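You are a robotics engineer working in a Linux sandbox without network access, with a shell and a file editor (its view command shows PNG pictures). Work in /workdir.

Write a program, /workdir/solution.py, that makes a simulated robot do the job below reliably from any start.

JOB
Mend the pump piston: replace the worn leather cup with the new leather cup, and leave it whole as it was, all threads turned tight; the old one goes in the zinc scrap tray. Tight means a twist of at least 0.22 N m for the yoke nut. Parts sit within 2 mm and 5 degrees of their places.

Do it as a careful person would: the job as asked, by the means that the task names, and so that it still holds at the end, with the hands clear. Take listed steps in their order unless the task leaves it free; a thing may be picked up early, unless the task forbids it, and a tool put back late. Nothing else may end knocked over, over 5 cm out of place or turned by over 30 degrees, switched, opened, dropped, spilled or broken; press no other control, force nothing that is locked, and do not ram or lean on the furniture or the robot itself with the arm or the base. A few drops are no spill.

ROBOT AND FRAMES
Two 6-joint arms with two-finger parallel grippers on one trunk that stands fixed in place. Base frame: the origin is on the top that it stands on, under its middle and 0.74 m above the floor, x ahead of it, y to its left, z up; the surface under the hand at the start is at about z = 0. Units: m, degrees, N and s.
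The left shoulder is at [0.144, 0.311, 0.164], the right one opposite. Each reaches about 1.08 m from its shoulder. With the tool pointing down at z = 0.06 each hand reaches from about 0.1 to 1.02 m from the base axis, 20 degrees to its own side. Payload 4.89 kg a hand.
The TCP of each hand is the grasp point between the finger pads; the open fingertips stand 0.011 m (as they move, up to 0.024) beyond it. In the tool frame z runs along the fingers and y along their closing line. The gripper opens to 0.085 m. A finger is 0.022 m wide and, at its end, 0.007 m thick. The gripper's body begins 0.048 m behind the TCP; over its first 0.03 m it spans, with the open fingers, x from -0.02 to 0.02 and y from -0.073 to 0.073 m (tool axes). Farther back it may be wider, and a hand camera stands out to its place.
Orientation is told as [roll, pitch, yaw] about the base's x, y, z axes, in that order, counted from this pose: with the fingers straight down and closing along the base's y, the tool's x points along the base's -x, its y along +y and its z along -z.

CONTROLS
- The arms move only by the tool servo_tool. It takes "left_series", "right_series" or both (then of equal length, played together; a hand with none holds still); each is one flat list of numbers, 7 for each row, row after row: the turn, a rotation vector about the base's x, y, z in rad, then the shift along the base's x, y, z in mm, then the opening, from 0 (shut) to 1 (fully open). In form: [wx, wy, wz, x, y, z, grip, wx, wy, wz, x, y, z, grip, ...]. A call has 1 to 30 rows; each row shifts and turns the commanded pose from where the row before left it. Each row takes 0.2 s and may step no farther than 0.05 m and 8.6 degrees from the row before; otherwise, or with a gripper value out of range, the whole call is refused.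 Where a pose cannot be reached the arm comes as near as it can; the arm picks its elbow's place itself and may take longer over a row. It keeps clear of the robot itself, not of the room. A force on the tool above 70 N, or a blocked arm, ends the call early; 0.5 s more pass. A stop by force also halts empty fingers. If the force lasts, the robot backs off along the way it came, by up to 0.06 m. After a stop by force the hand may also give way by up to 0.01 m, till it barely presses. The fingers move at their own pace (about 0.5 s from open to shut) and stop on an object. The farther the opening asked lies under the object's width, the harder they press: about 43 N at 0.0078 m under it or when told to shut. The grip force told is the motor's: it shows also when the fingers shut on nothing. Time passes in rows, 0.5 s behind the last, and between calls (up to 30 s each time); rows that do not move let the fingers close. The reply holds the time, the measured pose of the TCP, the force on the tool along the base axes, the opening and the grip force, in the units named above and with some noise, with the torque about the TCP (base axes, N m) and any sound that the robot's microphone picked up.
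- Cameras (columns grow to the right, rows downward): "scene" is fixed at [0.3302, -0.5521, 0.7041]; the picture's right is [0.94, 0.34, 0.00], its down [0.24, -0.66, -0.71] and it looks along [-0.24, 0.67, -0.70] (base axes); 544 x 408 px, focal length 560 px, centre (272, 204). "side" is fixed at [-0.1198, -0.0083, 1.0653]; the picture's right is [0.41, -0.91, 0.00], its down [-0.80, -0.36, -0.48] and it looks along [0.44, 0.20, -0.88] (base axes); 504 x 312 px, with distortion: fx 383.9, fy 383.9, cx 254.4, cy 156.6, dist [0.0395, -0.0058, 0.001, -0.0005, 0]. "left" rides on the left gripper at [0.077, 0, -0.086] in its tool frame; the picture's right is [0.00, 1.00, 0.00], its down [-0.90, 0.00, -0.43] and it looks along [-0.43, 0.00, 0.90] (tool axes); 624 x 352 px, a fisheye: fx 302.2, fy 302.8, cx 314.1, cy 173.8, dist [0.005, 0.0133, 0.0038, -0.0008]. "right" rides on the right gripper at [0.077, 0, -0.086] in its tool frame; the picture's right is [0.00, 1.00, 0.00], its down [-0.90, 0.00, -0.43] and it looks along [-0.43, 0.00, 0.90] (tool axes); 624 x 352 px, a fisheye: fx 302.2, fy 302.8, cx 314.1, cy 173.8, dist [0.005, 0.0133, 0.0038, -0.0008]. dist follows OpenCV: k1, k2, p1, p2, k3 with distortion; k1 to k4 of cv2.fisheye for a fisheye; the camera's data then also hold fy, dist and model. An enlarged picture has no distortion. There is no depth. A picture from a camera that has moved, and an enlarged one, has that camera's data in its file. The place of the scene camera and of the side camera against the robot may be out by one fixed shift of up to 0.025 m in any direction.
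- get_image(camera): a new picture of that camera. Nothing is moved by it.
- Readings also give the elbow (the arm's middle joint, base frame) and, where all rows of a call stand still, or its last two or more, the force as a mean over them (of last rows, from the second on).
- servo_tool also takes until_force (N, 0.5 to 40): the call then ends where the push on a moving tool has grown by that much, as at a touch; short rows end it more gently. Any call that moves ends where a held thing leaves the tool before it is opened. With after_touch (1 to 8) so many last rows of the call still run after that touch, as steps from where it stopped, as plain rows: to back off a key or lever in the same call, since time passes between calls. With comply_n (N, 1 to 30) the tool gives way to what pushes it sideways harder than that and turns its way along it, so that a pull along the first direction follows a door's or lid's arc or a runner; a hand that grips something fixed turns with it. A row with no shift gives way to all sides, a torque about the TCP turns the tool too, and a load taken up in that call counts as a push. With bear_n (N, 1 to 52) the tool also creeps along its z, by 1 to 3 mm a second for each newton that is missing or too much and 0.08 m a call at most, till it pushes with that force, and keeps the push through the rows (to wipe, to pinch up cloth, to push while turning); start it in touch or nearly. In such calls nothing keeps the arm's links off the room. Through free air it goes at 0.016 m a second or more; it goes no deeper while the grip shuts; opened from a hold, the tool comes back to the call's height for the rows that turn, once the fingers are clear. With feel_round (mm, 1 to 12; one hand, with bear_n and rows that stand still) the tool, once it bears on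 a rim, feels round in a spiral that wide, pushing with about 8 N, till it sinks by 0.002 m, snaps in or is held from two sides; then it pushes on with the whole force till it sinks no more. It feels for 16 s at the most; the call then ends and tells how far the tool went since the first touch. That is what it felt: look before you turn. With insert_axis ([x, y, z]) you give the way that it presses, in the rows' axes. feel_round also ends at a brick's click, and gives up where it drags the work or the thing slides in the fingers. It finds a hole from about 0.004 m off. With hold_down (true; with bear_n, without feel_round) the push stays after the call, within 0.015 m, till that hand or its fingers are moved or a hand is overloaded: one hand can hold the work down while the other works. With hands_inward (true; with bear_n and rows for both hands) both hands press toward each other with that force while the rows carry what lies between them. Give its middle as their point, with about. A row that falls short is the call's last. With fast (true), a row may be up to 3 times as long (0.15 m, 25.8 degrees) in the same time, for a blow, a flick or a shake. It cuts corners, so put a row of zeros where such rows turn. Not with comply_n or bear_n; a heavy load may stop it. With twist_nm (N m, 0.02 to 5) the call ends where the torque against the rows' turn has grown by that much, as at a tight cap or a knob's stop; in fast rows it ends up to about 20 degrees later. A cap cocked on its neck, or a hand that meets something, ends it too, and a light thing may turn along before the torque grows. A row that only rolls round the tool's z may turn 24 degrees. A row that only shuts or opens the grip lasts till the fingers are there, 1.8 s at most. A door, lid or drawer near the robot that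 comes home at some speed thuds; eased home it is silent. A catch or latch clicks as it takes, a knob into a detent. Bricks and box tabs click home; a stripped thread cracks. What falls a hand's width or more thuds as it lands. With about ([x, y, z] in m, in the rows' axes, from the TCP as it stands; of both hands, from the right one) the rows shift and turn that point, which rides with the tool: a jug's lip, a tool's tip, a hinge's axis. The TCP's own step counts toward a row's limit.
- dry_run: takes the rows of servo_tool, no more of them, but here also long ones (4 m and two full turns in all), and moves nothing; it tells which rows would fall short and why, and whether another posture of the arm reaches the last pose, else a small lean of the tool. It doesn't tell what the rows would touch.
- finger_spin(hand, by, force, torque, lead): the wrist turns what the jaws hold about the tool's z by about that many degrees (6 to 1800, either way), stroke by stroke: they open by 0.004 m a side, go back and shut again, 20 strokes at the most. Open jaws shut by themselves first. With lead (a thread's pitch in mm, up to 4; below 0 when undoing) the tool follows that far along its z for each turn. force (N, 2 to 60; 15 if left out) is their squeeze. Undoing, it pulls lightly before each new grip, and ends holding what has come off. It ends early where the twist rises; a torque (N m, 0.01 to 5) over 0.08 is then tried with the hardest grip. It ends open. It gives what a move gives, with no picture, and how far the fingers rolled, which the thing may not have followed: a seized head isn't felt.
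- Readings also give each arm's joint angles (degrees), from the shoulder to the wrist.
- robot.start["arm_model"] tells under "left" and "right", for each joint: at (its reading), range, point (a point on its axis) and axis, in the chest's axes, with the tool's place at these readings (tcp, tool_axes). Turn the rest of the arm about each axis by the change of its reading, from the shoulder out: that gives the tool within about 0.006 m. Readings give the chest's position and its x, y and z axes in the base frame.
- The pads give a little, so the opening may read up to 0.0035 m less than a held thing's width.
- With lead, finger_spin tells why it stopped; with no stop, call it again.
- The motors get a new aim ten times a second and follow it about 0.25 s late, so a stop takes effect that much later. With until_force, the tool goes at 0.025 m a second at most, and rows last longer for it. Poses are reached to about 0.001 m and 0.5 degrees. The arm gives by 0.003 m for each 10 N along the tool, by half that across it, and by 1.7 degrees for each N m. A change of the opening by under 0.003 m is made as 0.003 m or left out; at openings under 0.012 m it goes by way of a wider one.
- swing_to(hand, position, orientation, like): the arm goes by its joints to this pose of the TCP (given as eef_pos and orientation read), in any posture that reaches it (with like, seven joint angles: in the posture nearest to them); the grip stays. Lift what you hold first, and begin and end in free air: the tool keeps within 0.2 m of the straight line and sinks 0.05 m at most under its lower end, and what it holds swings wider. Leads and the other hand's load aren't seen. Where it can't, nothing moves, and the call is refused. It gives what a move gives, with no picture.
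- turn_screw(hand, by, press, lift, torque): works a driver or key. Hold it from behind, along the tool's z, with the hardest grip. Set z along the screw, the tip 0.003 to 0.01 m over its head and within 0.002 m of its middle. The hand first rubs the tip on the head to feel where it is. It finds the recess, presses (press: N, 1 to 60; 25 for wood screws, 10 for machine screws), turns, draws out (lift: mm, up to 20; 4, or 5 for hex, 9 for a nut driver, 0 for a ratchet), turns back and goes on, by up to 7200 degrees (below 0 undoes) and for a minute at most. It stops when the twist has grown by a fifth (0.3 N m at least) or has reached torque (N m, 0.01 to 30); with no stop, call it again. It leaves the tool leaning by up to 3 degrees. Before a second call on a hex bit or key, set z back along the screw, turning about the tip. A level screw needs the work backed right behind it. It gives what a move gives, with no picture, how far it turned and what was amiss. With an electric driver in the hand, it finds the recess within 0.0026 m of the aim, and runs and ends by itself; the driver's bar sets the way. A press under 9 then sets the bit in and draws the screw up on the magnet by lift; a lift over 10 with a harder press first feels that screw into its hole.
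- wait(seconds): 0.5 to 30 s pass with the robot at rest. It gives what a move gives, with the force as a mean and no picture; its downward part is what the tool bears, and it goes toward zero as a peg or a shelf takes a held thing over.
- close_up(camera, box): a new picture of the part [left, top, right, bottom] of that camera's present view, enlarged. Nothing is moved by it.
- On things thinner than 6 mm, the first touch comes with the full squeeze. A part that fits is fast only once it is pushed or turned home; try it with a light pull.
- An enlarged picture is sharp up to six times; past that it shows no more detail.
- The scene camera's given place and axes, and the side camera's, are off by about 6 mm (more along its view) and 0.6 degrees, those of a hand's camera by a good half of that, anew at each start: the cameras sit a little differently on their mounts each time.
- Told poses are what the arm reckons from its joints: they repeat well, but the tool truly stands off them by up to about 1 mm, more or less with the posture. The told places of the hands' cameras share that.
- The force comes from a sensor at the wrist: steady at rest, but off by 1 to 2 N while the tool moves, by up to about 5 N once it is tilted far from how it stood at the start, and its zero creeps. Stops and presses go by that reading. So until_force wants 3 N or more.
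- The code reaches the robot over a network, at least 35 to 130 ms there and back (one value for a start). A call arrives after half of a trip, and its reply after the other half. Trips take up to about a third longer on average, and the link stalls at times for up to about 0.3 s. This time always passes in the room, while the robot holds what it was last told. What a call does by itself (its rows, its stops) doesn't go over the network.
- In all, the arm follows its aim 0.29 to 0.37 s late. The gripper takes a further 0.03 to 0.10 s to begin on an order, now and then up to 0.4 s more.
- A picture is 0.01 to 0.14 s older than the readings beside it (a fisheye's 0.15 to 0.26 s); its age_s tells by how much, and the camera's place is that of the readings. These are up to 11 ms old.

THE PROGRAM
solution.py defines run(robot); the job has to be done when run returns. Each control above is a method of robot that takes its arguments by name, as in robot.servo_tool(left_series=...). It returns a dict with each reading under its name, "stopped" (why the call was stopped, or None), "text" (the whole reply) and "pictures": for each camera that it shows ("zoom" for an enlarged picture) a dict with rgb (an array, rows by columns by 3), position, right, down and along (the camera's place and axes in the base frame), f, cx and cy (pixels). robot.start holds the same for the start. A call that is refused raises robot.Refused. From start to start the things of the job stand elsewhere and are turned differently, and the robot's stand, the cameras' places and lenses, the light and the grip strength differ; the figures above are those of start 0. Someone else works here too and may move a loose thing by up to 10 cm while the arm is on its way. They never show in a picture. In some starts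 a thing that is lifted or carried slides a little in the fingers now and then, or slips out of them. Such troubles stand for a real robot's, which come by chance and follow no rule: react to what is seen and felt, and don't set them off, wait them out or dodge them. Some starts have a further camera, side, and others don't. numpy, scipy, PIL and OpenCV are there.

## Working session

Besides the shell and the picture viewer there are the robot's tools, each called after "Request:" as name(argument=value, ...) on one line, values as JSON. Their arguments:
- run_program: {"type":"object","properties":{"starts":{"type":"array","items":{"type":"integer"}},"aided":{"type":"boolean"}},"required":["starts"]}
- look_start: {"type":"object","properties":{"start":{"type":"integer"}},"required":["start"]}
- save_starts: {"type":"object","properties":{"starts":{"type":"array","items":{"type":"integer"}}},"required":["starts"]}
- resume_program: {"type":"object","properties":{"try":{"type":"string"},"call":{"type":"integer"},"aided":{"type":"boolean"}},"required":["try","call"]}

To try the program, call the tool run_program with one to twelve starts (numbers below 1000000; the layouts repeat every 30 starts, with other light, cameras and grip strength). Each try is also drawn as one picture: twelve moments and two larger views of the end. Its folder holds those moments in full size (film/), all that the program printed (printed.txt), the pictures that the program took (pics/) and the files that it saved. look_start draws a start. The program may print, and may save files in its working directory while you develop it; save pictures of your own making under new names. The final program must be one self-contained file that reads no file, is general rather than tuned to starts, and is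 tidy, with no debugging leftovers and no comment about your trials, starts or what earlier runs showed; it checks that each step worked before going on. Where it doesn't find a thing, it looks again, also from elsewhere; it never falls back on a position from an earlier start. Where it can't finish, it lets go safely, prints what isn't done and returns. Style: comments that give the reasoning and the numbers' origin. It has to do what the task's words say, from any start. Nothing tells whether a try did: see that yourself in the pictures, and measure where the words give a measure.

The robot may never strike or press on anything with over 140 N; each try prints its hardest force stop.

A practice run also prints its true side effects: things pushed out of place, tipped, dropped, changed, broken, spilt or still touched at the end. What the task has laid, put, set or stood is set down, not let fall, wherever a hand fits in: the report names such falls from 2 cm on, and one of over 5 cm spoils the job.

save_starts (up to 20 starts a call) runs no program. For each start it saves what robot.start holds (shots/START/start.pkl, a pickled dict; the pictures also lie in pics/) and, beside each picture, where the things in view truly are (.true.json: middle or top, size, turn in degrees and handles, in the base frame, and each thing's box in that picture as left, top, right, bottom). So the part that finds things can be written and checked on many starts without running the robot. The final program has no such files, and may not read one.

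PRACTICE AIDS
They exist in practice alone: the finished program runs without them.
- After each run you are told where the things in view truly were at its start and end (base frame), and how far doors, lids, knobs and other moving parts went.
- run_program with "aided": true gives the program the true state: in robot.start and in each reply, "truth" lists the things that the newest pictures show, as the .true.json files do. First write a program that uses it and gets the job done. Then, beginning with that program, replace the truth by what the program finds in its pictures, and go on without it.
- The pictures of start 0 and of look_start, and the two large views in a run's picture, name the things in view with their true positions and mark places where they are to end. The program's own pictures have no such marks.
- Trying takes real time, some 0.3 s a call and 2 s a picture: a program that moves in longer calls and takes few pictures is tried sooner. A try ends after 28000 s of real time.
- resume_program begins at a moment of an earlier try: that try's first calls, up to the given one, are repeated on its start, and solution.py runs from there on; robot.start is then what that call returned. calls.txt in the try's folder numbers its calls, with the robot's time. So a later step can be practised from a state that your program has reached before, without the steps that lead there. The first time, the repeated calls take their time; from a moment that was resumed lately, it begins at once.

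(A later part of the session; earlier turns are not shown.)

```bash
cd /workdir && cat src/d_find.py src/e_hand.py
```

```text
# A right fit has a support of 0.7 to 0.95, a fit on something else rarely more than 0.5.
SURE = 0.6


def best_fit(view, shape, poses, shifts, step, slack, spin=False, tries=3):
    """Search, and refine the likeliest results. spin: the turn about its own axis shows."""
    fits = [refine([view], shape, pose, slack)
            for _, pose in search(view, shape, poses, shifts, step)[:tries]]
    # Spin and distance hang on few and small edges: go over them again once the rest fits.
    pose = max(fits, key=lambda fit: fit.support).pose
    spun = [pose @ upright((0, 0), 0, yaw) for yaw in (range(-90, 90, 3) if spin else [0])]
    fits = [refine([view], shape, pose, slack)
            for _, pose in search(view, shape, spun, np.zeros((1, 3)), MM / 2)[:2]]
    return max(fits, key=lambda fit: fit.support)


def layers(view, point, shifts, heights):
    """The level shifts, repeated at these heights along the line of sight to a point."""
    ray = view.camera.p - point
    return np.concatenate([shifts + ray * height / ray[2] for height in heights])


def match(view, thing, pose, radius, depth=0.0):
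    """The best fit of a thing within radius of a pose, and within depth of its height.

    An upright thing may have any yaw; one that has fallen over must lie much as the pose says.
    """
    step = max(MM, thing.radius / 40)
    if radius > 20 * step:  # narrow it down first
        coarse = radius / 20
        pose = search(view, thing.shape, thing.turns(pose), grid(radius, coarse), coarse)[0][1]
        radius = 2 * coarse
    heights = np.linspace(-depth, depth, 1 + 2 * round(depth / (5 * MM)))
    shifts = layers(view, pose.apply(thing.shape.middle), grid(radius, step), heights)
    if pose.tilt > 0.1:
        return best_fit(view, thing.shape, [pose], shifts, step, (3, 3, 3, 5, 5, 5), thing.period)
    slack = (3, 3, 0.5 + depth / MM, 0, 0, 5 if thing.period else 0)
    return best_fit(view, thing.shape, thing.turns(pose), shifts, step, slack, thing.period)


def match_fallen(view, part, point, top=0.0):
    """The best fit of a part near the line of sight to a point: lying on the bench, or, if top
    is given, any way up on or against something that high."""
    if top:  # 240 directions of its axis, spread over a ball by the golden angle: 13 degrees apart
        tilts = np.degrees(np.arccos(np.linspace(1, -1, 240)))
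        ways = [(tilt, 137.5 * i, spin) for i, tilt in enumerate(tilts)
                for spin in range(0, part.period or 1, 30)]
        slack = (5, 5, 15, 10, 10, 10)
    else:
        ways = [(tilt, bearing, spin) for tilt, spin in part.ways
                for bearing in range(0, 360 if tilt % 180 else part.period or 1, 10)]
        slack = (5, 5, 1, 2, 2, 10)
    ray = view.camera.p - point
    spot = (point + ray * (0.02 - point[2]) / ray[2]) * [1, 1, 0]
    poses = [part.shape.resting(turn(0, tilt, bearing) @ turn(yaw=spin), spot)
             for tilt, bearing, spin in ways]
    shifts = layers(view, point, grid(0.026, 2 * MM), np.arange(0, top + MM, 0.02))
    return best_fit(view, part.shape, poses, shifts, 2 * MM, slack, part.period, 16)


def tint(rgb, bench):
    """Warmth (red against blue) and lightness as log ratios to the bench's colour.

    The bench stands in for a grey card, which takes out the camera's cast and brightness.
    """
    ratio = np.log((rgb + 10.0) / (bench + 10.0))
    return ratio[..., 0] - ratio[..., 2], ratio.mean(-1)


def has_colour(view, thing, pose):
    """Whether what stands on the bench at this pose has the thing's colour."""
    mask = view.covered(thing.shape, pose)
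    return mask.any() and thing.colour(*tint(np.median(view.rgb[mask], axis=0),
                                             np.median(view.rgb[~mask], axis=0)))


class Overhead(View):
    """A wide picture, redrawn as if the camera had looked straight down.

    It always shows the same patch of bench, all that both hands could work on, at the same scale.
    """

    LEFT, TOP, PIXEL, SIZE = -0.1, 0.55, 1.25 * MM, (600, 880)

    def __init__(self, view):
        x, y, z = view.camera.p
        super().__init__({"rgb": np.zeros((*self.SIZE[::-1], 3)), "position": (x, y, z),
                          "right": (1, 0, 0), "down": (0, -1, 0), "along": (0, 0, -1),
                          "f": z / self.PIXEL, "cx": (x - self.LEFT) / self.PIXEL,
                          "cy": (self.TOP - y) / self.PIXEL}, ORIGIN)
        self.ground = self.on_plane(np.indices(self.SIZE).T, 0)
        source = view.project(self.ground).astype(np.float32)
        self.shown = view.inside(source)
        self.rgb = cv2.remap(view.rgb, source, None, cv2.INTER_LINEAR,
                             borderMode=cv2.BORDER_REPLICATE)
        # Between the arms' feet most of what shows is bare bench.
        between = (np.abs(self.ground[..., :2] - [0.2, 0]) < [0.15, 0.3]).all(-1)
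        self.bench = np.median(self.rgb[between], axis=0)
        self.warmth, self.lightness = tint(cv2.medianBlur(self.rgb, 5), self.bench)
        # The limits take in the wood's figure and soft shadows, but not white paper.
        self.bare = (self.shown & (np.abs(self.warmth) < 0.16)
                     & (self.lightness > -0.6) & (self.lightness < 0.35))

    def peaks(self, evidence, height):
        """The points at this height where part-sized patches of evidence lie, the largest first."""
        mass = ndimage.gaussian_filter(evidence * self.shown, 14 * MM / self.PIXEL)
        v, u = np.nonzero((mass == ndimage.maximum_filter(mass, 25)) & (mass > 0.01))
        return self.on_plane(np.c_[u, v][np.argsort(-mass[v, u])], height)

    def near(self, solids, margin):
        """The pixels within a margin of these solids, given as (shape, pose)."""
        covered = np.any([self.covered(shape, pose) for shape, pose in solids], axis=0)
        return ndimage.distance_transform_edt(~covered) * self.PIXEL <= margin

    def changes(self, earlier, known):
        """Where, but for the known solids, it differs from an earlier picture from this place."""
        now, then = (cv2.GaussianBlur(np.log((view.rgb + 10) / (view.bench + 10)), (0, 0), 1)
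                     for view in (self, earlier))
        # The two may be shifted by 2 pixels, and differ by 6 % in grain and soft shadow.
        square = np.ones((5, 5))
        excess = np.maximum(now - cv2.dilate(then, square), cv2.erode(then, square) - now).max(-1)
        return self.peaks(np.clip(excess / 0.06 - 1, 0, 2) * ~self.near(known, 3 * MM), 0.015)

    def guesses(self, thing):
        """Poses at which the thing may stand upright on the bench, the likeliest first."""
        if thing is TRAY:  # it has much the bench's colour, so its outline is sought everywhere
            places, radius, step = self.ground[56::112, 88::112].reshape(-1, 3), 0.1, 5 * MM
        else:  # patches of its colour that stand out from their surroundings
            local = cv2.medianBlur(self.rgb.astype(np.uint8), 81).astype(np.float32)
            contrast = np.minimum(np.hypot(*tint(self.rgb, local)) / 0.25, 1) ** 2
            evidence = contrast * thing.colour(self.warmth, self.lightness)
            places, radius, step = self.peaks(evidence, thing.shape.middle[2])[:24], 0.024, 1.5 * MM
        found = [search(self, thing.shape, thing.turns(upright(place)), grid(radius, step), step)[0]
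                 for place in places]
        return [pose for _, pose in sorted(found, key=lambda item: -item[0])]


class Room:
    """The free space over the bench, from its bare pixels and from solids as (shape, pose)."""

    CELL = 3 * Overhead.PIXEL

    def __init__(self, bare, solids):
        # The opening drops the planks' seams. Of the other things no height is known: they are
        # taken to rise from their outline as the leaning leaflet does, up to its 0.27 m.
        clutter = ndimage.binary_opening(~bare, np.ones((4, 4)))[::3, ::3]
        inward = ndimage.distance_transform_edt(clutter) * self.CELL
        self.outward = ndimage.distance_transform_edt(~clutter) * self.CELL
        heights = clutter * np.minimum(0.03 + 1.5 * inward, 0.27)
        for shape, pose in solids:
            for quad in pose.apply(shape.quads):
                corners = np.rint(self.cells(quad)[:, 1::-1]).astype(np.int32)
                patch = cv2.fillConvexPoly(np.zeros_like(heights), corners, quad[:, 2].max())
                heights = np.maximum(heights, patch)
        free = (np.arange(90) + 0.5) * self.CELL > heights[..., None]
        self.distance = (ndimage.distance_transform_edt(free) - 0.5) * self.CELL

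    def cells(self, points):
        x, y, z = points.T
        return np.c_[Overhead.TOP - y, x - Overhead.LEFT, z - self.CELL / 2] / self.CELL

    def at(self, points):
        """The distance from each point to the nearest thing on the bench."""
        return ndimage.map_coordinates(self.distance, self.cells(points).T, order=1, mode="nearest")

    def beside(self, points):
        """As seen from above, each point's distance to the nearest thing of unknown shape."""
        return ndimage.map_coordinates(self.outward, self.cells(points).T[:2], order=1, mode="nearest")


# ---------------------------------------------------------------------------------------------
# The hands
# ---------------------------------------------------------------------------------------------

WIDE_OPEN = 0.085
WRIST_OFFSET = 0.127  # the tool stands this far inward of the arm's plane (from arm_model)
WRIST_RANGE = 160     # of the last joint's 175 degrees either way
HIGH = 0.38           # a TCP height like those at the start, over everything on the bench
TRAVEL = 0.165        # a TCP height at which fingers and load pass over the piston
TIP = 0.021           # how far the half-open fingertips stand beyond the TCP

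# Ways to rest the idle arm: its heading toward the other arm's side, and its reach. Each turns
# its bulky shoulder away from another part of the bench, and all keep it over the bench.
RESTS = ((0, 0.44), (25, 0.25), (25, 0.44), (-60, 0.32))
REST_HEIGHT = 0.58


def place(xy, z, yaw=0.0, pitch=0.0):
    """A place of the tool: x, y, z, roll, pitch, yaw. Yaw counts on past 180, as the wrist does."""
    return np.array([xy[0], xy[1], z, 0.0, pitch, yaw])


def changed(where, dz=0.0, dyaw=0.0, z=None):
    return where + [0, 0, dz if z is None else z - where[2], 0, 0, dyaw]


def alike(a, b, angle):
    """Whether two places lie over much the same spot and differ by less than this angle."""
    return apart(a, b) < 0.05 and np.abs(a - b)[3:].max() < angle


def frame(where):
    """The hand's frame at a place: at the TCP, y along the closing line, z toward the wrist."""
    return Pose(where[:3], turn(*where[3:]))


def rows_between(start, end, opening, step, angle):
    """Rows of servo_tool from one place to another, none longer than step and angle."""
    change = end - start
    count = int(np.ceil(max(np.linalg.norm(change[:3]) / step, np.abs(change[3:]).sum() / angle, 1)))
    turns = Rotation.from_euler("xyz", np.linspace(start, end, count + 1)[:, 3:], degrees=True)
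    return [[*spin, *(change[:3] / count / MM), min(opening / WIDE_OPEN, 1.0)]
            for spin in (turns[1:] * turns[:-1].inv()).as_rotvec()]


def flat(rows):
    return [float(value) for row in rows for value in row]


class Hand:
    """One arm with its gripper and camera."""

    def __init__(self, robot, side):
        self.robot, self.side, self.reply = robot, side, robot.start
        self.inward = 1 if side == "right" else -1
        self.foot = np.add(robot.start["arm_model"][side]["point"][0], robot.start["chest position"])
        self.aim = self.measured
        self.opening = self.read("opening")
        self.lens = View(robot.start["pictures"][side], ORIGIN)
        self.lens_in_hand = self.pose.inverse() @ self.lens.told
        self.mount = ORIGIN
        self.axis = None   # the piston's axis as this arm reckons it; known once it is calibrated
        self.earlier = {}  # how the bench looked then, from each outlook

    def read(self, name):
        return np.array(self.reply[f"{self.side}_{name}"], float)

    @property
    def measured(self):
        joints, (roll, pitch, yaw) = self.read("joint angles"), self.read("orientation")
        wound = self.inward * (joints[0] - joints[6])
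        return np.r_[self.read("eef_pos"), roll, pitch, wound + wrap(yaw - wound)]

    @property
    def pose(self):
        return frame(self.measured)

    @property
    def holding(self):
        """Whether the fingers press on something: they are never asked to shut fully."""
        return self.read("finger_force") > 1

    def heading(self, xy):
        """The direction of the arm's plane with the tool over xy: the middle of its yaw range."""
        bearing = np.arctan2(xy[1] - self.foot[1], xy[0] - self.foot[0])
        aside = np.arcsin(min(WRIST_OFFSET / max(apart(xy, self.foot), MM), 1))
        return np.degrees(bearing - self.inward * aside)

    def place_of(self, pose, near=None):
        """The place that gives the hand this frame, with the yaw nearest to near or mid-range."""
        roll, pitch, yaw = Rotation.from_matrix(pose.axes).as_euler("xyz", degrees=True)
        near = self.heading(pose.p) if near is None else near
        return np.r_[pose.p, roll, pitch, near + wrap(yaw - near)]

    def way_to_rest(self, rest):
        heading, reach = rest
        xy = self.foot + turn(yaw=self.inward * heading) @ [reach, self.inward * WRIST_OFFSET, 0]
        return [changed(self.aim, z=max(HIGH, self.aim[2])),
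                place(xy, REST_HEIGHT, self.inward * heading)]

    def way_to(self, end, start=None):
        """Up, across and down to a place. A hand that leans far is carried across upright."""
        start = self.aim if start is None else start
        if apart(start, end) < 0.02 and np.abs(start - end)[3:].max() < 20:
            return [end]
        over = (changed(start, z=max(start[2], end[2], TRAVEL)),
                changed(end, z=max(min(start[2], HIGH), end[2], TRAVEL)))
        level = [place(p, p[2], p[5]) for p in over if frame(p).tilt > 22]
        return [over[0], *level, over[1], end]

    def crowding(self, pose, opening, room):
        """How tight the room is for the hand at this pose: 0 if it has 25 mm to spare all round,
        some 1 where it nearly touches a thing, and infinite where it must not go."""
        half = opening / 2 / MM
        # Balls (x, y, z, radius in mm) round fingertips, knuckles, gripper, camera and wrist.
        balls = np.array(
            [(x, side * (half + 4), z, 4) for x in (-7, 7) for side in (-1, 1) for z in (-13, -3)]
            + [(0, side * (half + 13), z, 14) for side in (-1, 1) for z in (14, 34)]
            + [(0, y, 68, 22) for y in (-52, -26, 0, 26, 52)]
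            + [(-77, 0, 86, 25), (0, 0, 120, 42), (0, 0, 175, 45), (0, 0, 242, 62)]) * MM
        centres = pose.apply(balls[:, :3])
        # By arm_model the next joint lies 0.1 m from the wrist, square to the tool and along the
        # arm's plane, and the forearm ends beside that.
        normal = turn(yaw=self.heading(centres[-1]))[:, 1]
        joint = centres[-1] + 0.1 * unit(np.cross(pose.axes[:, 2], normal))
        centres = np.vstack([centres, joint, joint - self.inward * WRIST_OFFSET * normal])
        radii = np.r_[balls[:, 3], 0.062, 0.062]
        spare, bulky = room.at(centres) - radii, radii > 0.024
        if (centres[:, 2] - radii)[bulky].min() < 0.01 or (pose.tilt > 15 and spare[bulky].min() < 0):
            return np.inf
        # Other things may stick out over their outline, like a spout: keep the wide parts away.
        overhang = np.maximum(1 - room.beside(centres[12:18]) / 0.12, 0) ** 2 @ [1, 0, 0, 0, 1, 2]
        return ((np.maximum(1 - spare / 0.025, 0) ** 2).sum() + overhang) / 4 + max(-spare.min(), 0) / MM

    def reaches(self, *stops):
        """Whether the arm could visit these places in turn, with the other arm where it is."""
        way = [self.aim]
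        for stop in stops:
            way += self.way_to(stop, way[-1])
        for step in (0.03, 0.05, 0.08, 0.15):  # as finely as the 30 rows of a call allow
            rows = [row for a, b in zip(way, way[1:])
                    for row in rows_between(a, b, self.opening, step, 500 * step)]
            if len(rows) <= 30:
                break
        try:
            reply = self.robot.dry_run(**{f"{self.side}_series": flat(rows)})
        except self.robot.Refused:
            return False
        return "fall short" not in reply["text"]

    def still(self, count=1):
        return rows_between(self.aim, self.aim, self.opening, 1, 1) * count

    def send(self, rows, **feel):
        self.reply = self.robot.servo_tool(**{f"{self.side}_series": flat(rows)}, **feel)

    def play(self, rows, end, **feel):
        """Run rows that lead to the place end. Returns why they were stopped, or None."""
        for first in range(0, len(rows), 30):
            self.send(rows[first:first + 30], **feel)
            stop = self.reply["stopped"] or ("out of reach" in self.reply["text"] and "fell short")
            if stop:
                break
        error = self.measured - end
        if stop or "bear_n" in feel or "comply_n" in feel:
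            self.aim = self.measured
        elif np.linalg.norm(error[:3]) > 8 * MM or np.abs(error[3:]).max() > 5:
            self.aim, stop = self.measured, "the arm fell short"
        else:
            # Rows count from the commanded pose, about which the readings scatter by 0.5 mm.
            # They tell nothing of it while a force bends the arm aside.
            self.aim = end + 0.25 * error * (np.abs(self.read("force")).max() < 2.5)
        return stop

    def move(self, *way, step=0.035, angle=8.0, pause=0, **feel):
        """Straight moves from place to place, with pause still rows behind them."""
        rows = [row for a, b in zip((self.aim, *way), way)
                for row in rows_between(a, b, self.opening, step, angle)]
        return self.play(rows + self.still(pause), way[-1], **feel)

    def fingers(self, opening):
        self.opening = opening
        self.send(self.still())

    def spin(self, **arguments):
        """finger_spin, which ends with open fingers. Returns why it stopped, if it did."""
        self.reply = self.robot.finger_spin(hand=self.side, **arguments)
        self.aim, self.opening = self.measured, self.read("opening")
        return self.reply["stopped"] or ""

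    def picture(self, point=None, radius=None):
        """The whole view, or an enlarged picture of a ball round a point."""
        if point is None:
            picture = self.robot.get_image(camera=self.side)["pictures"][self.side]
        else:
            self.lens.told, self.lens.mount = self.pose @ self.lens_in_hand, self.mount
            half = np.clip(radius * self.lens.scale(point), 40, self.lens.size.min() / 2)
            middle = np.clip(self.lens.project(point), half, self.lens.size - half)
            box = [int(round(value)) for value in (*(middle - half), *(middle + half))]
            picture = self.robot.close_up(camera=self.side, box=box)["pictures"]["zoom"]
        view = View(picture, self.mount)
        # The camera's told place strays from the told TCP by 1 mm; moves go by the TCP's.
        view.told = self.pose @ self.lens_in_hand
        return view
```

```bash
cd /workdir && cat src/f_job.py
```

```text
# ---------------------------------------------------------------------------------------------
# Looking, reaching and carrying
# ---------------------------------------------------------------------------------------------

# Places from which a hand camera sees the working patch; leaning the hand by 25 degrees would
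# point the camera straight down. From each, fingers and tall things hide another part of the bench.
OUTLOOKS = [place(xy, HIGH, pitch=pitch) for xy, pitch in (
    ((0.3, 0.05), 20), ((0.3, -0.1), 32), ((0.3, 0.13), 32), ((0.44, 0), 15), ((0.22, 0), 15))]

GENTLY = {"until_force": 4, "step": 3 * MM}  # just over the force sensor's drift in motion

# How far the hand may lean about its closing line to stand a fallen part up again. Toward the
# camera's side (below 0) the camera would come too near the bench beyond that.
LEANS = np.arange(-40, 81, 10)


def askew(part, axes):
    """The angle by which a part is off its right way up. The worn cup may lie either way."""
    tilt = Pose(None, axes).tilt
    return min(tilt, 180 - tilt) if part is WORN else tilt


def grasps(part, pose):
    """The poses of the hand in which the fingers could close on a part that lies at this pose."""
    found = []
    if pose.tilt < 35:  # along its axis
        found += [pose @ upright((0, 0), part.grip, yaw)
                  for yaw in range(0, 360, 90 if part.period else 20)]
    if pose.tilt > 10:  # with the closing line level and across its axis, 10 mm up the pads
        bearing = np.degrees(np.arctan2(pose.axes[1, 2], pose.axes[0, 2]))
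        yaws = range(0, 360, 20) if pose.tilt > 160 else (bearing, bearing + 180)
        found += [Pose(pose.apply(part.waist * UP), turn(0, lean, yaw)) @ upright((0, 0), 0.011)
                  for yaw in yaws for lean in LEANS]
        if abs(pose.tilt - 90) < 25 and part in (RING, NUT):  # end to end, out of a tight spot
            found += [upright(pose.apply(part.shape.middle), pose.apply(part.shape.middle)[2] + 0.005,
                              bearing + side) for side in (-90, 90)]
    tips = np.array([(x, y, -TIP) for x in (-0.011, 0.011) for y in (-0.03, 0.03)])
    return [grasp @ upright((0, 0), max(MM - grasp.apply(tips)[:, 2].min(), 0) / grasp.axes[2, 2])
            for grasp in found]


class Workplace:
    """Both hands, what is known of the things, and the means to find and to carry them."""

    def __init__(self, robot):
        self.robot = robot
        self.hand, self.idle = Hand(robot, "right"), Hand(robot, "left")
        self.rest = None                # how the idle arm rests
        self.stack = [WORN, RING, NUT]  # the parts on the piston, from the bottom up
        self.piston = None              # its pose; the yaw is that of the nut
        self.where = {}                 # the poses of the loose things, as last seen
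        self.bare = np.zeros(Overhead.SIZE[::-1], bool)  # what has been seen to be bare bench
        self.blocked = []               # places at which the hand has met something
        self.held = None                # the part in the fingers,
        self.grasp = None               # and its pose in the hand's frame

    # Moving

    def feel(self, *way, **options):
        """A move of the working hand that may end at a touch; tells whether it did."""
        stop = self.hand.move(*way, **options)
        if self.held and not self.hand.holding:
            part, self.held = self.held, None
            raise Setback(f"the {part.name} has left the fingers")
        return bool(stop)

    def go(self, *way, **options):
        """A move that ought to meet nothing."""
        if self.feel(*way, **options):
            self.blocked.append(self.hand.aim)
            raise Setback("the hand was stopped on its way")

    def travel(self, end):
        self.go(*self.hand.way_to(end), pause=2)  # a picture is up to 0.26 s old: stand still first

    def come_back(self):
        """Bring the hand over the piston, from where all the longer ways begin."""
        if self.piston:
            hub = self.over_piston(self.hand.aim[5])
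            if np.linalg.norm((hub - self.hand.aim)[:3]) > 0.05 and self.hand.reaches(hub):
                self.travel(hub)

    def over_piston(self, yaw):
        axis = self.piston.p if self.hand.axis is None else self.hand.axis
        heading = self.hand.heading(axis)
        return place(axis, TRAVEL, np.clip(yaw, heading - 100, heading + 100))

    def use(self, hand, rest):
        """Make this the working hand, with the other arm out of its way."""
        if hand is self.hand and rest == self.rest:
            return
        self.come_back()
        if hand is not self.hand:
            self.use(self.hand, RESTS[0])  # any other rest may hang over the arm that is to rise
            self.hand, self.idle = hand, self.hand
        stopped = self.idle.move(*self.idle.way_to_rest(rest))
        self.rest = None if stopped else rest

    def arrange(self, points, plan):
        """Try hands, and rests of the idle arm, until plan() finds a way to work at the points."""
        # An arm is cramped within 0.25 m of its own foot, so there the other arm is asked first.
        hands = sorted([self.hand] if self.held else [self.hand, self.idle],
                       key=lambda hand: min(apart(point, hand.foot) for point in points) < 0.25)
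        for hand in hands:
            if hand.axis is None:
                self.use(hand, RESTS[0])
                self.calibrate()
                self.map_bench()
            for rest in sorted(RESTS, key=lambda rest: not (self.held and rest == self.rest)):
                self.use(hand, rest)
                if hand.aim[2] > TRAVEL + 0.05:
                    self.come_back()
                result = plan()
                if result is not None:
                    return result
        raise Setback("no arm reaches the place")

    def choose(self, options, opening, room):
        """Of (cost, pose of the hand) options, the place of the cheapest that the arm reaches."""
        hand, ranked, refused = self.hand, [], []
        crowdings = [hand.crowding(pose, opening, room) for _, pose in options]
        limit = min(crowdings) + 5  # rather ask the other arm than squeeze in much more tightly
        for (cost, pose), crowding in zip(options, crowdings):
            where = hand.place_of(pose)
            if crowding < limit and abs(where[5] - hand.heading(where)) < WRIST_RANGE:
                cost += sum(alike(where, other, 50) for other in self.blocked)
                ranked.append((cost + crowding + abs(where[5] - hand.aim[5]) / 3000, where))
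        for _, where in sorted(ranked, key=lambda item: item[0]):
            if not any(alike(where, other, 5 + len(refused) / 4) for other in refused):
                if hand.reaches(where):
                    return where
                refused.append(where)
        return None

    def solids(self, without=None):
        """The job's own things as (shape, pose)."""
        loose = [(thing.shape, pose) for thing, pose in self.where.items() if thing is not without]
        return [(VICE, upright(self.piston.p)), (piston(self.stack).shape, self.piston)] + loose

    def room(self, without=None):
        return Room(self.bare, [(POST, ORIGIN)] + self.solids(without))

    # Looking

    def judge(self, view, thing, fit, sure=SURE):
        """The pose of a fit, or None if that isn't the thing."""
        support, pose = fit
        if support < sure or (isinstance(thing, Part) and not has_colour(view, thing, pose)):
            return None
        # Before its calibration a camera's height may be out by over 1 cm.
        on_bench = self.hand.axis is None or abs(pose.p[2]) < 2.5 * MM or thing is TRAY
        return upright(pose.p, 0, pose.yaw) if on_bench and pose.tilt < 4 else pose

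    def look(self, thing, guess, radius=12 * MM):
        """The thing's pose from an enlarged picture, or None if it isn't near the guess."""
        view = self.hand.picture(guess.apply(thing.shape.middle), thing.shape.radius + radius)
        depth = 15 * MM if self.hand.axis is None else 5 * MM
        return self.judge(view, thing, match(view, thing, guess, radius, depth))

    def look_for_fallen(self, part, point):
        """The pose of a part that has fallen to this point, or None."""
        view = self.hand.picture(point, part.shape.radius + 0.028)
        fit = match_fallen(view, part, point)
        # Since something has appeared here, less support than usual will do for a plain pose.
        pose = self.judge(view, part, fit, SURE - 0.08)
        if fit.support < 0.7 and self.room().at(point[None])[0] < part.shape.radius:
            propped = match_fallen(view, part, point, STUD_TOP)
            gap = self.room().at(propped.pose.apply(part.shape.points)).min()
            if propped.support > fit.support + 0.05 and gap < 0.015:
                pose = self.judge(view, part, propped) or pose
        return pose

    def outlooks(self):
        """Go to each outlook in turn; yields its number and the picture taken there."""
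        if self.hand.aim[2] < HIGH - 0.05:
            self.come_back()
        self.use(self.hand, RESTS[0])
        if not self.held:
            self.hand.opening = WIDE_OPEN
        for number, outlook in enumerate(OUTLOOKS):
            if self.hand.reaches(outlook):
                self.travel(outlook)
                yield number, Overhead(self.hand.picture())

    def map_bench(self):
        """Note which of the bench is bare, and keep the pictures to compare later ones with."""
        for number, overhead in self.outlooks():
            if not self.hand.earlier:  # what was found before the calibration is a little off
                self.where = {thing: self.look(thing, pose, 0.02) or pose
                              for thing, pose in self.where.items()}
            self.hand.earlier[number] = overhead
            self.bare |= overhead.bare | overhead.near(self.solids(), 12 * MM)  # with shadows

    def sightings(self, thing):
        """Look for a thing in one likely place after the other; yields what each look finds."""
        for number, overhead in self.outlooks():
            for guess in overhead.guesses(thing)[:3]:
                yield self.look(thing, guess)
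            if isinstance(thing, Part) and number in self.hand.earlier:
                known = self.solids(TRAY)[2:] + [(piston([WORN, RING, NUT]).shape, self.piston)]
                for point in overhead.changes(self.hand.earlier[number], known)[:4]:
                    yield self.look_for_fallen(thing, point)
        if isinstance(thing, Part) and self.hand.earlier:  # it may hang askew on the piston
            self.come_back()
            yield self.look_for_fallen(thing, self.piston.p + STUD_TOP * UP)

    def find(self, thing):
        pose = next(filter(None, self.sightings(thing)), None)
        if pose is None:
            raise Setback(f"the {thing.name} is not to be seen")
        return pose

    def calibrate(self):
        """Learn how the camera sits on this hand, and where the piston's axis is.

        An error in the camera's place turns with the hand while the piston stays, so pictures
        from three sides and two heights tell the one from the other.
        """
        hand, whole, views, fits = self.hand, piston(self.stack), [], []
        hand.opening = WIDE_OPEN
        for z, yaw in ((0.21, 90), (TRAVEL, 90), (TRAVEL, 0), (TRAVEL, -90), (0.21, -90)):
            self.travel(place(self.piston.p, z, hand.heading(self.piston.p) + yaw))
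            views.append(hand.picture(self.piston.apply(whole.shape.middle), 0.06))
            fits.append(match(views[-1], whole, self.piston, 25 * MM, 15 * MM))
        weights = np.repeat([fit.support ** 4 for fit in fits], 3)
        equations = np.concatenate([np.c_[np.eye(3)[:, :2], -view.told.axes] for view in views])
        seen = np.concatenate([fit.pose.p for fit in fits])
        x = np.linalg.lstsq(equations * weights[:, None], seen * weights, rcond=None)[0]
        for view in views:
            view.mount = Pose(x[2:], np.eye(3))
        guess = upright(x, 0, max(fits, key=lambda fit: fit.support).pose.yaw)
        support, pose = refine(views, whole.shape, guess,
                               (3, 3, 0.2, 0, 0, 3 if whole.period else 0), (3, 0.4))
        if support < SURE:
            raise Setback("the pictures of the piston do not agree")
        self.piston = upright(pose.p, 0, pose.yaw)
        hand.mount, hand.axis = views[0].mount, self.piston.p

    def on_piston(self, part):
        """The pose of a part that sits squarely on the piston, at any height; else None."""
        seat = upright(self.hand.axis, part.seat, self.piston.yaw)
        view = self.hand.picture(seat.apply(part.shape.middle + 0.01 * UP), part.shape.radius + 0.015)
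        support, pose = best_fit(view, part.shape, part.turns(seat), np.outer(range(30), MM * UP), MM,
                                 (0.3, 0.3, 3, 2, 2, 5 if part.period else 0), part.period)
        square = apart(pose.p, seat.p) < 2 * MM and pose.tilt < 6
        return pose if support > SURE and square else None

    def look_in_hand(self):
        """Measure the grasp anew, as the part may have slid or swung. Tells whether it was seen."""
        hand, part, shape, grasp = self.hand, self.held, self.held.shape, self.grasp
        if not part.period:  # a round part's y may as well be the closing line
            spin = np.degrees(np.arctan2(-grasp.axes[1, 0], grasp.axes[1, 1]))
            grasp = grasp @ upright((0, 0), 0, spin)
        if part in (WORN, NEW):  # the leather is pressed oval
            shape = Shape(CUP * [1, min(hand.read("opening") / part.width, 1), 1])
        middle = grasp.apply(shape.middle)
        view = hand.picture(hand.pose.apply(middle), shape.radius + 0.012)
        swung = [hand.pose @ Pose(middle, turn(pitch=pitch))
                 @ Pose(grasp.p - middle, grasp.axes @ turn(yaw=spin))
                 for pitch in range(-30, 31, 5) for spin in ((-10, 0, 10) if part.period else (0,))]
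        across, _, up = hand.pose.axes.T
        support, pose = best_fit(view, shape, swung, grid(12 * MM, MM, across, up), MM,
                                 (3, 3, 3, 3, 3, 3), part.period)
        if support > 0.55:  # the fingers hide some of the edges
            self.grasp = hand.pose.inverse() @ pose
        return support > 0.55

    # Carrying

    def close_on(self, part, pose):
        """Grip the part that lies between the fingers at this pose."""
        self.hand.fingers(part.squeeze)
        self.hand.send(self.hand.still(3))  # leather takes a moment to settle between the pads
        if not self.hand.holding:
            raise Setback(f"the fingers have not closed on the {part.name}")
        grasp = self.hand.pose.inverse() @ pose
        centring = grasp.apply(part.shape.middle) * [0, 1, 0]
        self.held, self.grasp = part, Pose(grasp.p - centring, grasp.axes)

    def let_go(self):
        self.held = None
        self.hand.fingers(self.hand.read("opening") + 0.013)

    def pick_up(self, part, bound_for):
        """Take a loose part, if possible with a hand that has room where it is bound for."""
        pose, options = self.where[part], []
        for grasp in grasps(part, pose):
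            held = grasp.axes.T @ pose.axes
            # Best is a grasp that needs no second one, then one that lets it be stood up.
            left = min(askew(part, turn(pitch=lean) @ held) for lean in LEANS)
            off_lugs = part.period and abs(held[1, 1]) < 0.7
            options.append((0.6 * (askew(part, held) > 12) + left / 40 + grasp.tilt / 100
                            + 0.1 * off_lugs, grasp))
        opening = (part.width if pose.tilt < 10 else 2 * part.radius) + 0.016
        room = self.room(without=part)
        where = self.arrange([pose.p, bound_for], lambda: self.choose(options, opening, room))
        hand = self.hand
        hand.opening = opening
        del self.where[part]
        self.travel(changed(where, dz=0.065))
        # It may have been moved meanwhile: look from above, and again with the fingers round it.
        for guard in ({"until_force": 6}, GENTLY):
            pose, spot = self.look(part, pose, 15 * MM), pose.apply(part.shape.middle)
            if pose is None:
                pose = self.look_for_fallen(part, spot)
                if pose:
                    self.where[part] = pose
                raise Setback(f"the {part.name} does not lie as it was last seen")
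            grasp = max(grasps(part, pose), key=lambda grasp: (grasp.axes * frame(where).axes).sum())
            self.go(hand.place_of(grasp, where[5]), pause=2, **guard)
        self.close_on(part, pose)
        self.go(changed(hand.aim, dz=0.04), until_force=20)

    def set_down(self, where, spot):
        """Lay the held part on a spot, with the hand turned as at this place, and let go.
        Returns the pose in which the part is then seen, or None if it has toppled."""
        hand, part = self.hand, self.held
        self.travel(changed(where, dz=0.045))
        self.look_in_hand()
        axes = frame(where).axes @ self.grasp.axes
        if Pose(None, axes).tilt < 8:
            axes = turn(yaw=Pose(None, axes).yaw)
        end = hand.place_of(part.shape.resting(axes, spot) @ self.grasp.inverse(), where[5])
        if not self.feel(changed(end, dz=7 * MM), until_force=5):
            self.feel(changed(end, dz=-8 * MM), **GENTLY)
        elif hand.aim[2] > end[2] + 12 * MM:
            raise Setback(f"something is in the way of the {part.name}")
        pose = hand.pose @ self.grasp
        self.let_go()
        self.go(changed(hand.aim, dz=0.06), step=0.02, pause=2)
        if pose.tilt < 45:  # it rocks down onto its foot
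            pose = upright(pose.p, spot[2], pose.yaw)
        return self.look(part, pose, 15 * MM)

    def put_aside(self):
        """Set the held part on a bare spot near the piston, as nearly upright as the hand can."""
        part, room, opening = self.held, self.room(), self.hand.read("opening") + 0.013
        # A good spot is near the piston, has room for the fingers, and is not by an arm's foot.
        spots = self.piston.p + grid(0.3, 0.02)
        feet = np.min([np.linalg.norm((spots - hand.foot)[:, :2], axis=1)
                       for hand in (self.hand, self.idle)], axis=0)
        costs = (np.linalg.norm(spots - self.piston.p, axis=1) / 0.5
                 - np.minimum(room.at(spots), 0.065) / 0.04 - np.minimum(feet, 0.3) / 0.15)
        best = min(LEANS, key=lambda lean: askew(part, turn(pitch=lean) @ self.grasp.axes))
        options = []
        for lean, yaw in product(LEANS[(LEANS * best >= 0) & (np.abs(LEANS) <= abs(best))],
                                 range(0, 360, 30)):
            axes = turn(0, lean, yaw) @ self.grasp.axes
            tilt = askew(part, axes)
            pose = part.shape.resting(axes, np.zeros(3)) @ self.grasp.inverse()
            for i in np.argsort(costs)[:100]:
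                cost = costs[i] + abs(lean) / 100 + min(tilt, part.tipping) / 25
                if tilt > part.tipping:  # it will lie again: leave room to take it the other way
                    again = Pose(pose.p + spots[i], turn(0, -40 * np.sign(best), yaw))
                    cost += 3 + 2 * (tilt > 125) + min(self.hand.crowding(again, opening, room), 3)
                options.append((cost, Pose(pose.p + spots[i], pose.axes)))
        where = self.arrange([self.piston.p], lambda: self.choose(options, opening, room))
        spot = (frame(where) @ self.grasp).apply(part.shape.middle) * [1, 1, 0]
        try:
            pose = self.set_down(where, spot)
        except Setback:
            if self.held:  # whatever it met there, the next try is to go elsewhere
                row, column = np.rint(3 * room.cells(spot[None])[0, :2]).astype(int)
                self.bare[row - 15:row + 15, column - 15:column + 15] = False
            raise
        if pose:
            self.where[part] = pose

    def track_down(self, part):
        """Find a part that has gone astray: it may have fallen onto the piston or the bench."""
        if part is self.held or part in self.stack or part in self.where:
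            return
        if apart(self.hand.aim, self.piston.p) < 0.1 and all(part.seat > p.seat for p in self.stack):
            self.hand.opening = WIDE_OPEN
            self.travel(self.over_piston(self.hand.aim[5]))
            pose = self.on_piston(part)
            if pose:
                self.stack.append(part)
                self.piston = upright(self.piston.p, 0, pose.yaw)
                return
        self.where[part] = self.find(part)

    def fetch(self, part):
        """Get a loose part squarely into the fingers, standing it up first if it has fallen."""
        for _ in range(5):  # from upside down it takes two moves, from a tight spot one more
            self.pick_up(part, self.piston.p)
            if self.grasp.tilt < 12:
                return
            self.put_aside()
            if part not in self.where:
                self.where[part] = self.find(part)
        raise Setback(f"the {part.name} could not be stood up")
```

```bash
cd /workdir && cat src/g_steps.py
```

```text
# ---------------------------------------------------------------------------------------------
# The job
# ---------------------------------------------------------------------------------------------

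PITCH = 1.5 * MM  # the stud is an M10, with a right-hand thread
# The wrist's reading of a twist flickers by some 0.2 N m and a stop comes at its first peak, so
# that much and more is added to the 0.22 asked for. A weak grip may slide sooner: then less will do.
TWISTS = (0.5, 0.5, 0.5, 0.5, 0.42, 0.42)
STROKES = 18      # half turns: more than the 12 mm that the stud reaches into the nut can take
TRIES = 15        # for each step


def in_tray(pose, tray):
    """Whether a cup lies flat within the tray's walls."""
    x, y, z = tray.inverse().apply(pose.apply(WORN.shape.middle))
    return abs(x) < 0.03 and abs(y) < 0.04 and askew(WORN, pose.axes) < 10 and z < TRAY.height


class Job(Workplace):
    """The steps of the job. Each can be begun again from whatever a setback has left."""

    def __init__(self, robot):
        super().__init__(robot)
        self.first_yaw = None  # how the yoke pointed before the job

    def get_ready(self):
        self.piston = self.find(piston(self.stack))
        self.where = {thing: self.find(thing) for thing in (NEW, TRAY)}
        self.arrange([self.piston.p, self.where[TRAY].p], lambda: True)

    # The nut

    def round_nut(self, side):
        """Bring the open fingers round the nut on the stud, with the pads on its lugs and room
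        for a stroke that undoes it (side -1) or does it up (1). Returns its height over its seat."""
        hand = self.hand
        middle = hand.heading(hand.axis) + 45 * side
        hand.opening = NUT.width + 0.02
        self.travel(place(hand.axis, TRAVEL, middle + wrap(self.piston.yaw - middle, 180)))
        height = self.nut_height()
        yaw = middle + wrap(self.piston.yaw - middle, 180)
        self.go(place(hand.axis, TRAVEL, yaw))
        self.go(place(hand.axis, NUT.seat + height + NUT.grip, yaw), until_force=6)
        return height

    def nut_height(self):
        pose = self.on_piston(NUT)
        if pose is None:
            self.stack.remove(NUT)
            raise Setback("the yoke nut is not seen squarely on the stud")
        self.piston = upright(self.piston.p, 0, pose.yaw)
        return pose.p[2] - NUT.seat

    def grip_nut(self):
        self.hand.fingers(NUT.squeeze)
        if not self.hand.holding:
            raise Setback("the fingers have not closed on the yoke nut")

    def turn_nut(self, by, angle=23.0, **feel):
        """Turn the gripped nut, angle degrees a row, following its thread. True if stopped."""
        hand = self.hand
        end = place(hand.axis, hand.aim[2] + by / 360 * PITCH, hand.aim[5] + by)
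        return self.feel(end, angle=angle, fast=angle > 8, **feel)

    def turn_back(self, height, yaw, pause=0):
        """Let go of the nut, which stands height over its seat, and turn the hand to this yaw."""
        self.hand.fingers(NUT.width + 0.011)
        where = place(self.hand.axis, NUT.seat + height + NUT.grip, yaw)
        self.go(where, angle=23, fast=True, pause=pause)

    def thread_holds(self):
        """Pull lightly on the gripped nut; the way is well over what arm and pads give."""
        return self.feel(changed(self.hand.aim, dz=12 * MM), until_force=8, step=2 * MM)

    def unscrew(self):
        """Undo the nut by half turns, until a light pull finds it free."""
        hand = self.hand
        heading = hand.heading(hand.axis)
        height = self.round_nut(-1)
        if self.first_yaw is None:
            self.first_yaw = self.piston.yaw
        for _ in range(STROKES):
            self.grip_nut()
            rise = (heading + 90 - hand.aim[5]) / 360 * PITCH
            if height < 0.4 * MM:  # a tight nut is broken loose slowly
                self.turn_nut(40, angle=5)
            if self.turn_nut(heading + 90 - hand.aim[5]):
                raise Setback("the yoke nut does not turn")
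            height += rise
            # It can't be free before it has risen by half of the stud's 12 mm in it.
            if height > 6 * MM and not self.thread_holds():
                self.held, self.grasp = NUT, upright((0, 0), -NUT.grip)
                return
            height = min(height, 10 * MM)
            self.turn_back(height, heading - 90)
        raise Setback("the yoke nut does not come off")

    def start_nut(self):
        """Set the nut on the stud and turn it under a light push; a pull shows it has caught."""
        hand = self.hand
        # The thread is a whole number of turns long and tightening adds some 10 degrees, so from
        # this yaw the yoke ends pointing much as it did at first.
        middle = hand.heading(hand.axis) + 65
        home = self.line_up(middle + wrap(self.first_yaw + 10 - self.grasp.yaw - middle, 180))
        if not self.feel(changed(home, dz=4 * MM), until_force=5, step=2 * MM):
            raise Setback("the yoke nut does not meet the stud")
        self.go(hand.aim, hand.aim, hand.aim, changed(hand.aim, dyaw=-90), bear_n=5)
        if not self.thread_holds():
            raise Setback("the yoke nut has not caught the thread")
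        self.piston = upright(self.piston.p, 0, hand.aim[5] + self.grasp.yaw)
        self.let_go()
        self.stack.append(NUT)

    def screw_on(self):
        self.track_down(NUT)
        if NUT in self.stack and self.round_nut(-1) > 1.5 * MM:
            self.lift_off(NUT)  # a nut that fell onto the stud, or jammed on it, may be cocked
        if NUT not in self.stack:
            if not self.held:
                self.fetch(NUT)
            self.start_nut()
        hand = self.hand
        heading = hand.heading(hand.axis)
        height = self.round_nut(1)
        for _ in range(STROKES):
            self.grip_nut()
            by = heading - 90 - hand.aim[5]
            height = max(height + by / 360 * PITCH, 0)
            # A stop comes 0.3 s late, so the last turn before the seat is made slowly. The free
            # nut turns with some 0.05 N m.
            if self.turn_nut(by, angle=23 if height > PITCH else 8, twist_nm=0.15):
                break
            self.turn_back(height, heading + 90)
        self.tighten()
        self.go(changed(hand.aim, z=TRAVEL), step=0.02)

    def seated_yaw(self, yaw):
        """Let go, look from this yaw that the nut is down on its seat, and return its own yaw."""
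        self.turn_back(0, yaw, pause=2)
        if self.nut_height() > 1.2 * MM:
            raise Setback("the yoke nut has stopped short of its seat")
        return yaw + wrap(self.piston.yaw - yaw, 180)

    def tighten(self):
        """Twist the seated nut until the wrist has felt the torque, and a further twist is seen
        to turn it no more. The pads may slide round it, so they go back to the lugs each time."""
        yaw, felt = self.seated_yaw(self.hand.aim[5]), False
        for count, twist in enumerate(TWISTS):
            felt |= "torque" in self.hand.spin(by=60, force=60, torque=twist, lead=PITCH / MM)
            before, yaw = yaw, self.seated_yaw(yaw)
            if count and felt and abs(yaw - before) < 3:
                return
        raise Setback("the yoke nut does not get tight")

    # Taking apart

    def lift_off(self, part, yaw=None):
        """Take the top part off the piston."""
        hand = self.hand
        if part is NUT:
            self.unscrew()
        else:
            hand.opening = part.width + 0.02
            where = self.over_piston(hand.aim[5] if yaw is None else yaw)
            self.travel(where)
            pose = self.on_piston(part)
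            if pose is None:
                self.stack.remove(part)
                raise Setback(f"the {part.name} is not seen squarely on the piston")
            self.go(changed(where, z=pose.p[2] + part.grip + 0.03))
            self.go(changed(where, z=pose.p[2] + part.grip), until_force=6)
            self.close_on(part, pose)
        self.stack.remove(part)
        self.go(changed(hand.aim, z=STUD_TOP + part.grip + 0.01), until_force=40)

    def take_off(self, part):
        """See that this part is off the piston and lies on the bench, out of the way."""
        self.track_down(part)
        if part in self.stack:
            self.lift_off(part)
        elif min(apart(self.where[part].p, pose.p) for pose in (self.piston, self.where[TRAY])) < 0.07:
            self.pick_up(part, self.piston.p)
        if self.held:
            self.put_aside()
        if part not in self.where:
            raise Setback(f"the {part.name} does not stand where it was set")

    def scrap_worn_cup(self):
        self.track_down(WORN)
        if WORN in self.where and in_tray(self.where[WORN], self.where[TRAY]):
            return

        def plan():
            grasp = self.grasp if self.held else upright((0, 0), -WORN.grip)
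            floor = self.where[TRAY].p + TRAY_FLOOR * UP
            ways = [turn(0, lean, yaw) @ grasp.axes for lean in LEANS for yaw in range(0, 360, 30)]
            flattest = min(askew(WORN, axes) for axes in ways)
            options = [(askew(WORN, axes) / 25, WORN.shape.resting(axes, floor) @ grasp.inverse())
                       for axes in ways if askew(WORN, axes) < flattest + 5 + grasp.tilt]
            return self.choose(options, WORN.width + 0.013, self.room())

        if WORN in self.stack:
            self.lift_off(WORN, self.arrange([self.piston.p, self.where[TRAY].p], plan)[5])
        else:
            self.pick_up(WORN, self.where[TRAY].p)
        # The tray may be moved while the hand is on its way: see that it is right below. The cup
        # hides a part of it and shades the rest, so less support than usual will do.
        for _ in range(3):
            where = self.arrange([self.where[TRAY].p], plan)
            self.travel(changed(where, z=TRAVEL))
            support, tray = match(self.hand.picture(), TRAY, self.where[TRAY], 0.12)
            if support > SURE / 2 and apart(tray.p, self.where[TRAY].p) < 0.015:
                pose = self.set_down(where, tray.p * [1, 1, 0] + TRAY_FLOOR * UP)
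                if pose is None or not in_tray(pose, tray):
                    raise Setback("the worn cup is not seen in the tray")
                self.where[WORN] = pose
                return
            self.where[TRAY] = self.find(TRAY)
        raise Setback("the tray is not seen below the hand")

    # Putting together

    def line_up(self, yaw):
        """Bring the held part over the stud; returns the hand's place with the part on its seat."""
        hand, part = self.hand, self.held
        self.travel(place(hand.axis, STUD_TOP + part.grip + 0.024, yaw))
        if (not self.look_in_hand() or self.grasp.tilt > 12
                or np.linalg.norm(self.grasp.p + part.grip * UP) > 8 * MM):
            raise Setback(f"the {part.name} has slid too far in the fingers")
        seat = upright(hand.axis, part.seat, yaw + self.grasp.yaw)
        home = hand.place_of(seat @ self.grasp.inverse(), yaw)
        self.go(changed(home, dz=STUD_TOP - part.seat + 4 * MM), until_force=6)
        return home

    def seated(self, part):
        """Whether the part is seen on its seat, well within the 2 mm and 5 degrees allowed."""
        pose = self.on_piston(part)
        return pose is not None and abs(pose.p[2] - part.seat) < 1.3 * MM and pose.tilt < 3

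    def put_on(self, part):
        """Lower the cup or the ring over stud and boss onto its seat."""
        self.track_down(part)
        if part not in self.stack:
            self.fetch(part)
        elif self.seated(part):
            return
        else:
            self.lift_off(part)
        hand = self.hand
        home = self.line_up(self.over_piston(hand.aim[5])[5])
        self.go(changed(home, dz=BOSS_TOP - part.seat + 3 * MM), until_force=6)
        self.feel(changed(home, dz=-1.5 * MM), until_force=7, step=3 * MM)
        if hand.aim[2] > home[2] + 0.012:  # it has caught on the edge of the boss
            self.feel(hand.aim, pause=2, bear_n=8, feel_round=3)
        if hand.aim[2] > home[2] + 0.012:
            raise Setback(f"the {part.name} does not go over the boss")
        self.let_go()
        self.stack.append(part)
        self.go(changed(hand.aim, dz=0.03), step=0.015, pause=2)
        if not self.seated(part):
            raise Setback(f"the {part.name} does not sit on its seat")

    def check_tray(self):
        """Someone else works here too: see from above that the worn cup still lies in the tray."""
        self.where.pop(WORN, None)
        self.where[TRAY] = self.find(TRAY)
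        self.where[WORN] = self.find(WORN)
        self.scrap_worn_cup()

    # Setbacks

    def back_off(self):
        """Lift the hand clear, and set down what it still holds."""
        hand = self.hand
        if not self.held and hand.holding:
            self.let_go()
        clear = changed(hand.aim, z=max(hand.aim[2], TRAVEL))
        if self.feel(clear, until_force=25):  # what won't come up is held by something else
            self.let_go()
            self.go(clear, until_force=25)
        if self.held:
            self.put_aside()

    def persist(self, step, *arguments):
        """Do a step, beginning it again after each setback."""
        for attempt in range(TRIES):
            try:
                if attempt:
                    self.back_off()
                step(*arguments)
                return
            except (Setback, self.robot.Refused) as setback:
                reason = setback
                print(f"Setback: {reason}.")
        raise GiveUp(reason)

    def withdraw(self):
        """End with empty hands, clear of everything."""
        try:
            self.back_off()
        except (Setback, self.robot.Refused):
            if self.held:  # it can't be carried off: lower it onto whatever is below
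                self.hand.move(changed(self.hand.aim, z=TIP), until_force=5)
            self.let_go()
        self.hand.move(changed(self.hand.aim, z=max(self.hand.aim[2], 0.25)))


def run(robot):
    job = Job(robot)
    steps = [("find the piston, the new cup and the tray", job.get_ready),
             ("take off the yoke nut", job.take_off, NUT),
             ("take off the spreader ring", job.take_off, RING),
             ("lay the worn cup in the tray", job.scrap_worn_cup),
             ("fit the new cup", job.put_on, NEW),
             ("put back the spreader ring", job.put_on, RING),
             ("screw the yoke nut tight", job.screw_on),
             ("check that the worn cup is still in the tray", job.check_tray)]
    try:
        while steps:
            job.persist(*steps[0][1:])
            steps.pop(0)
        print("Done: new cup fitted, ring and nut back on and tight, worn cup in the tray.")
    except GiveUp as reason:
        print(f"Gave up: {reason}. Not done: " + "; ".join(step[0] for step in steps) + ".")
    job.withdraw()
```

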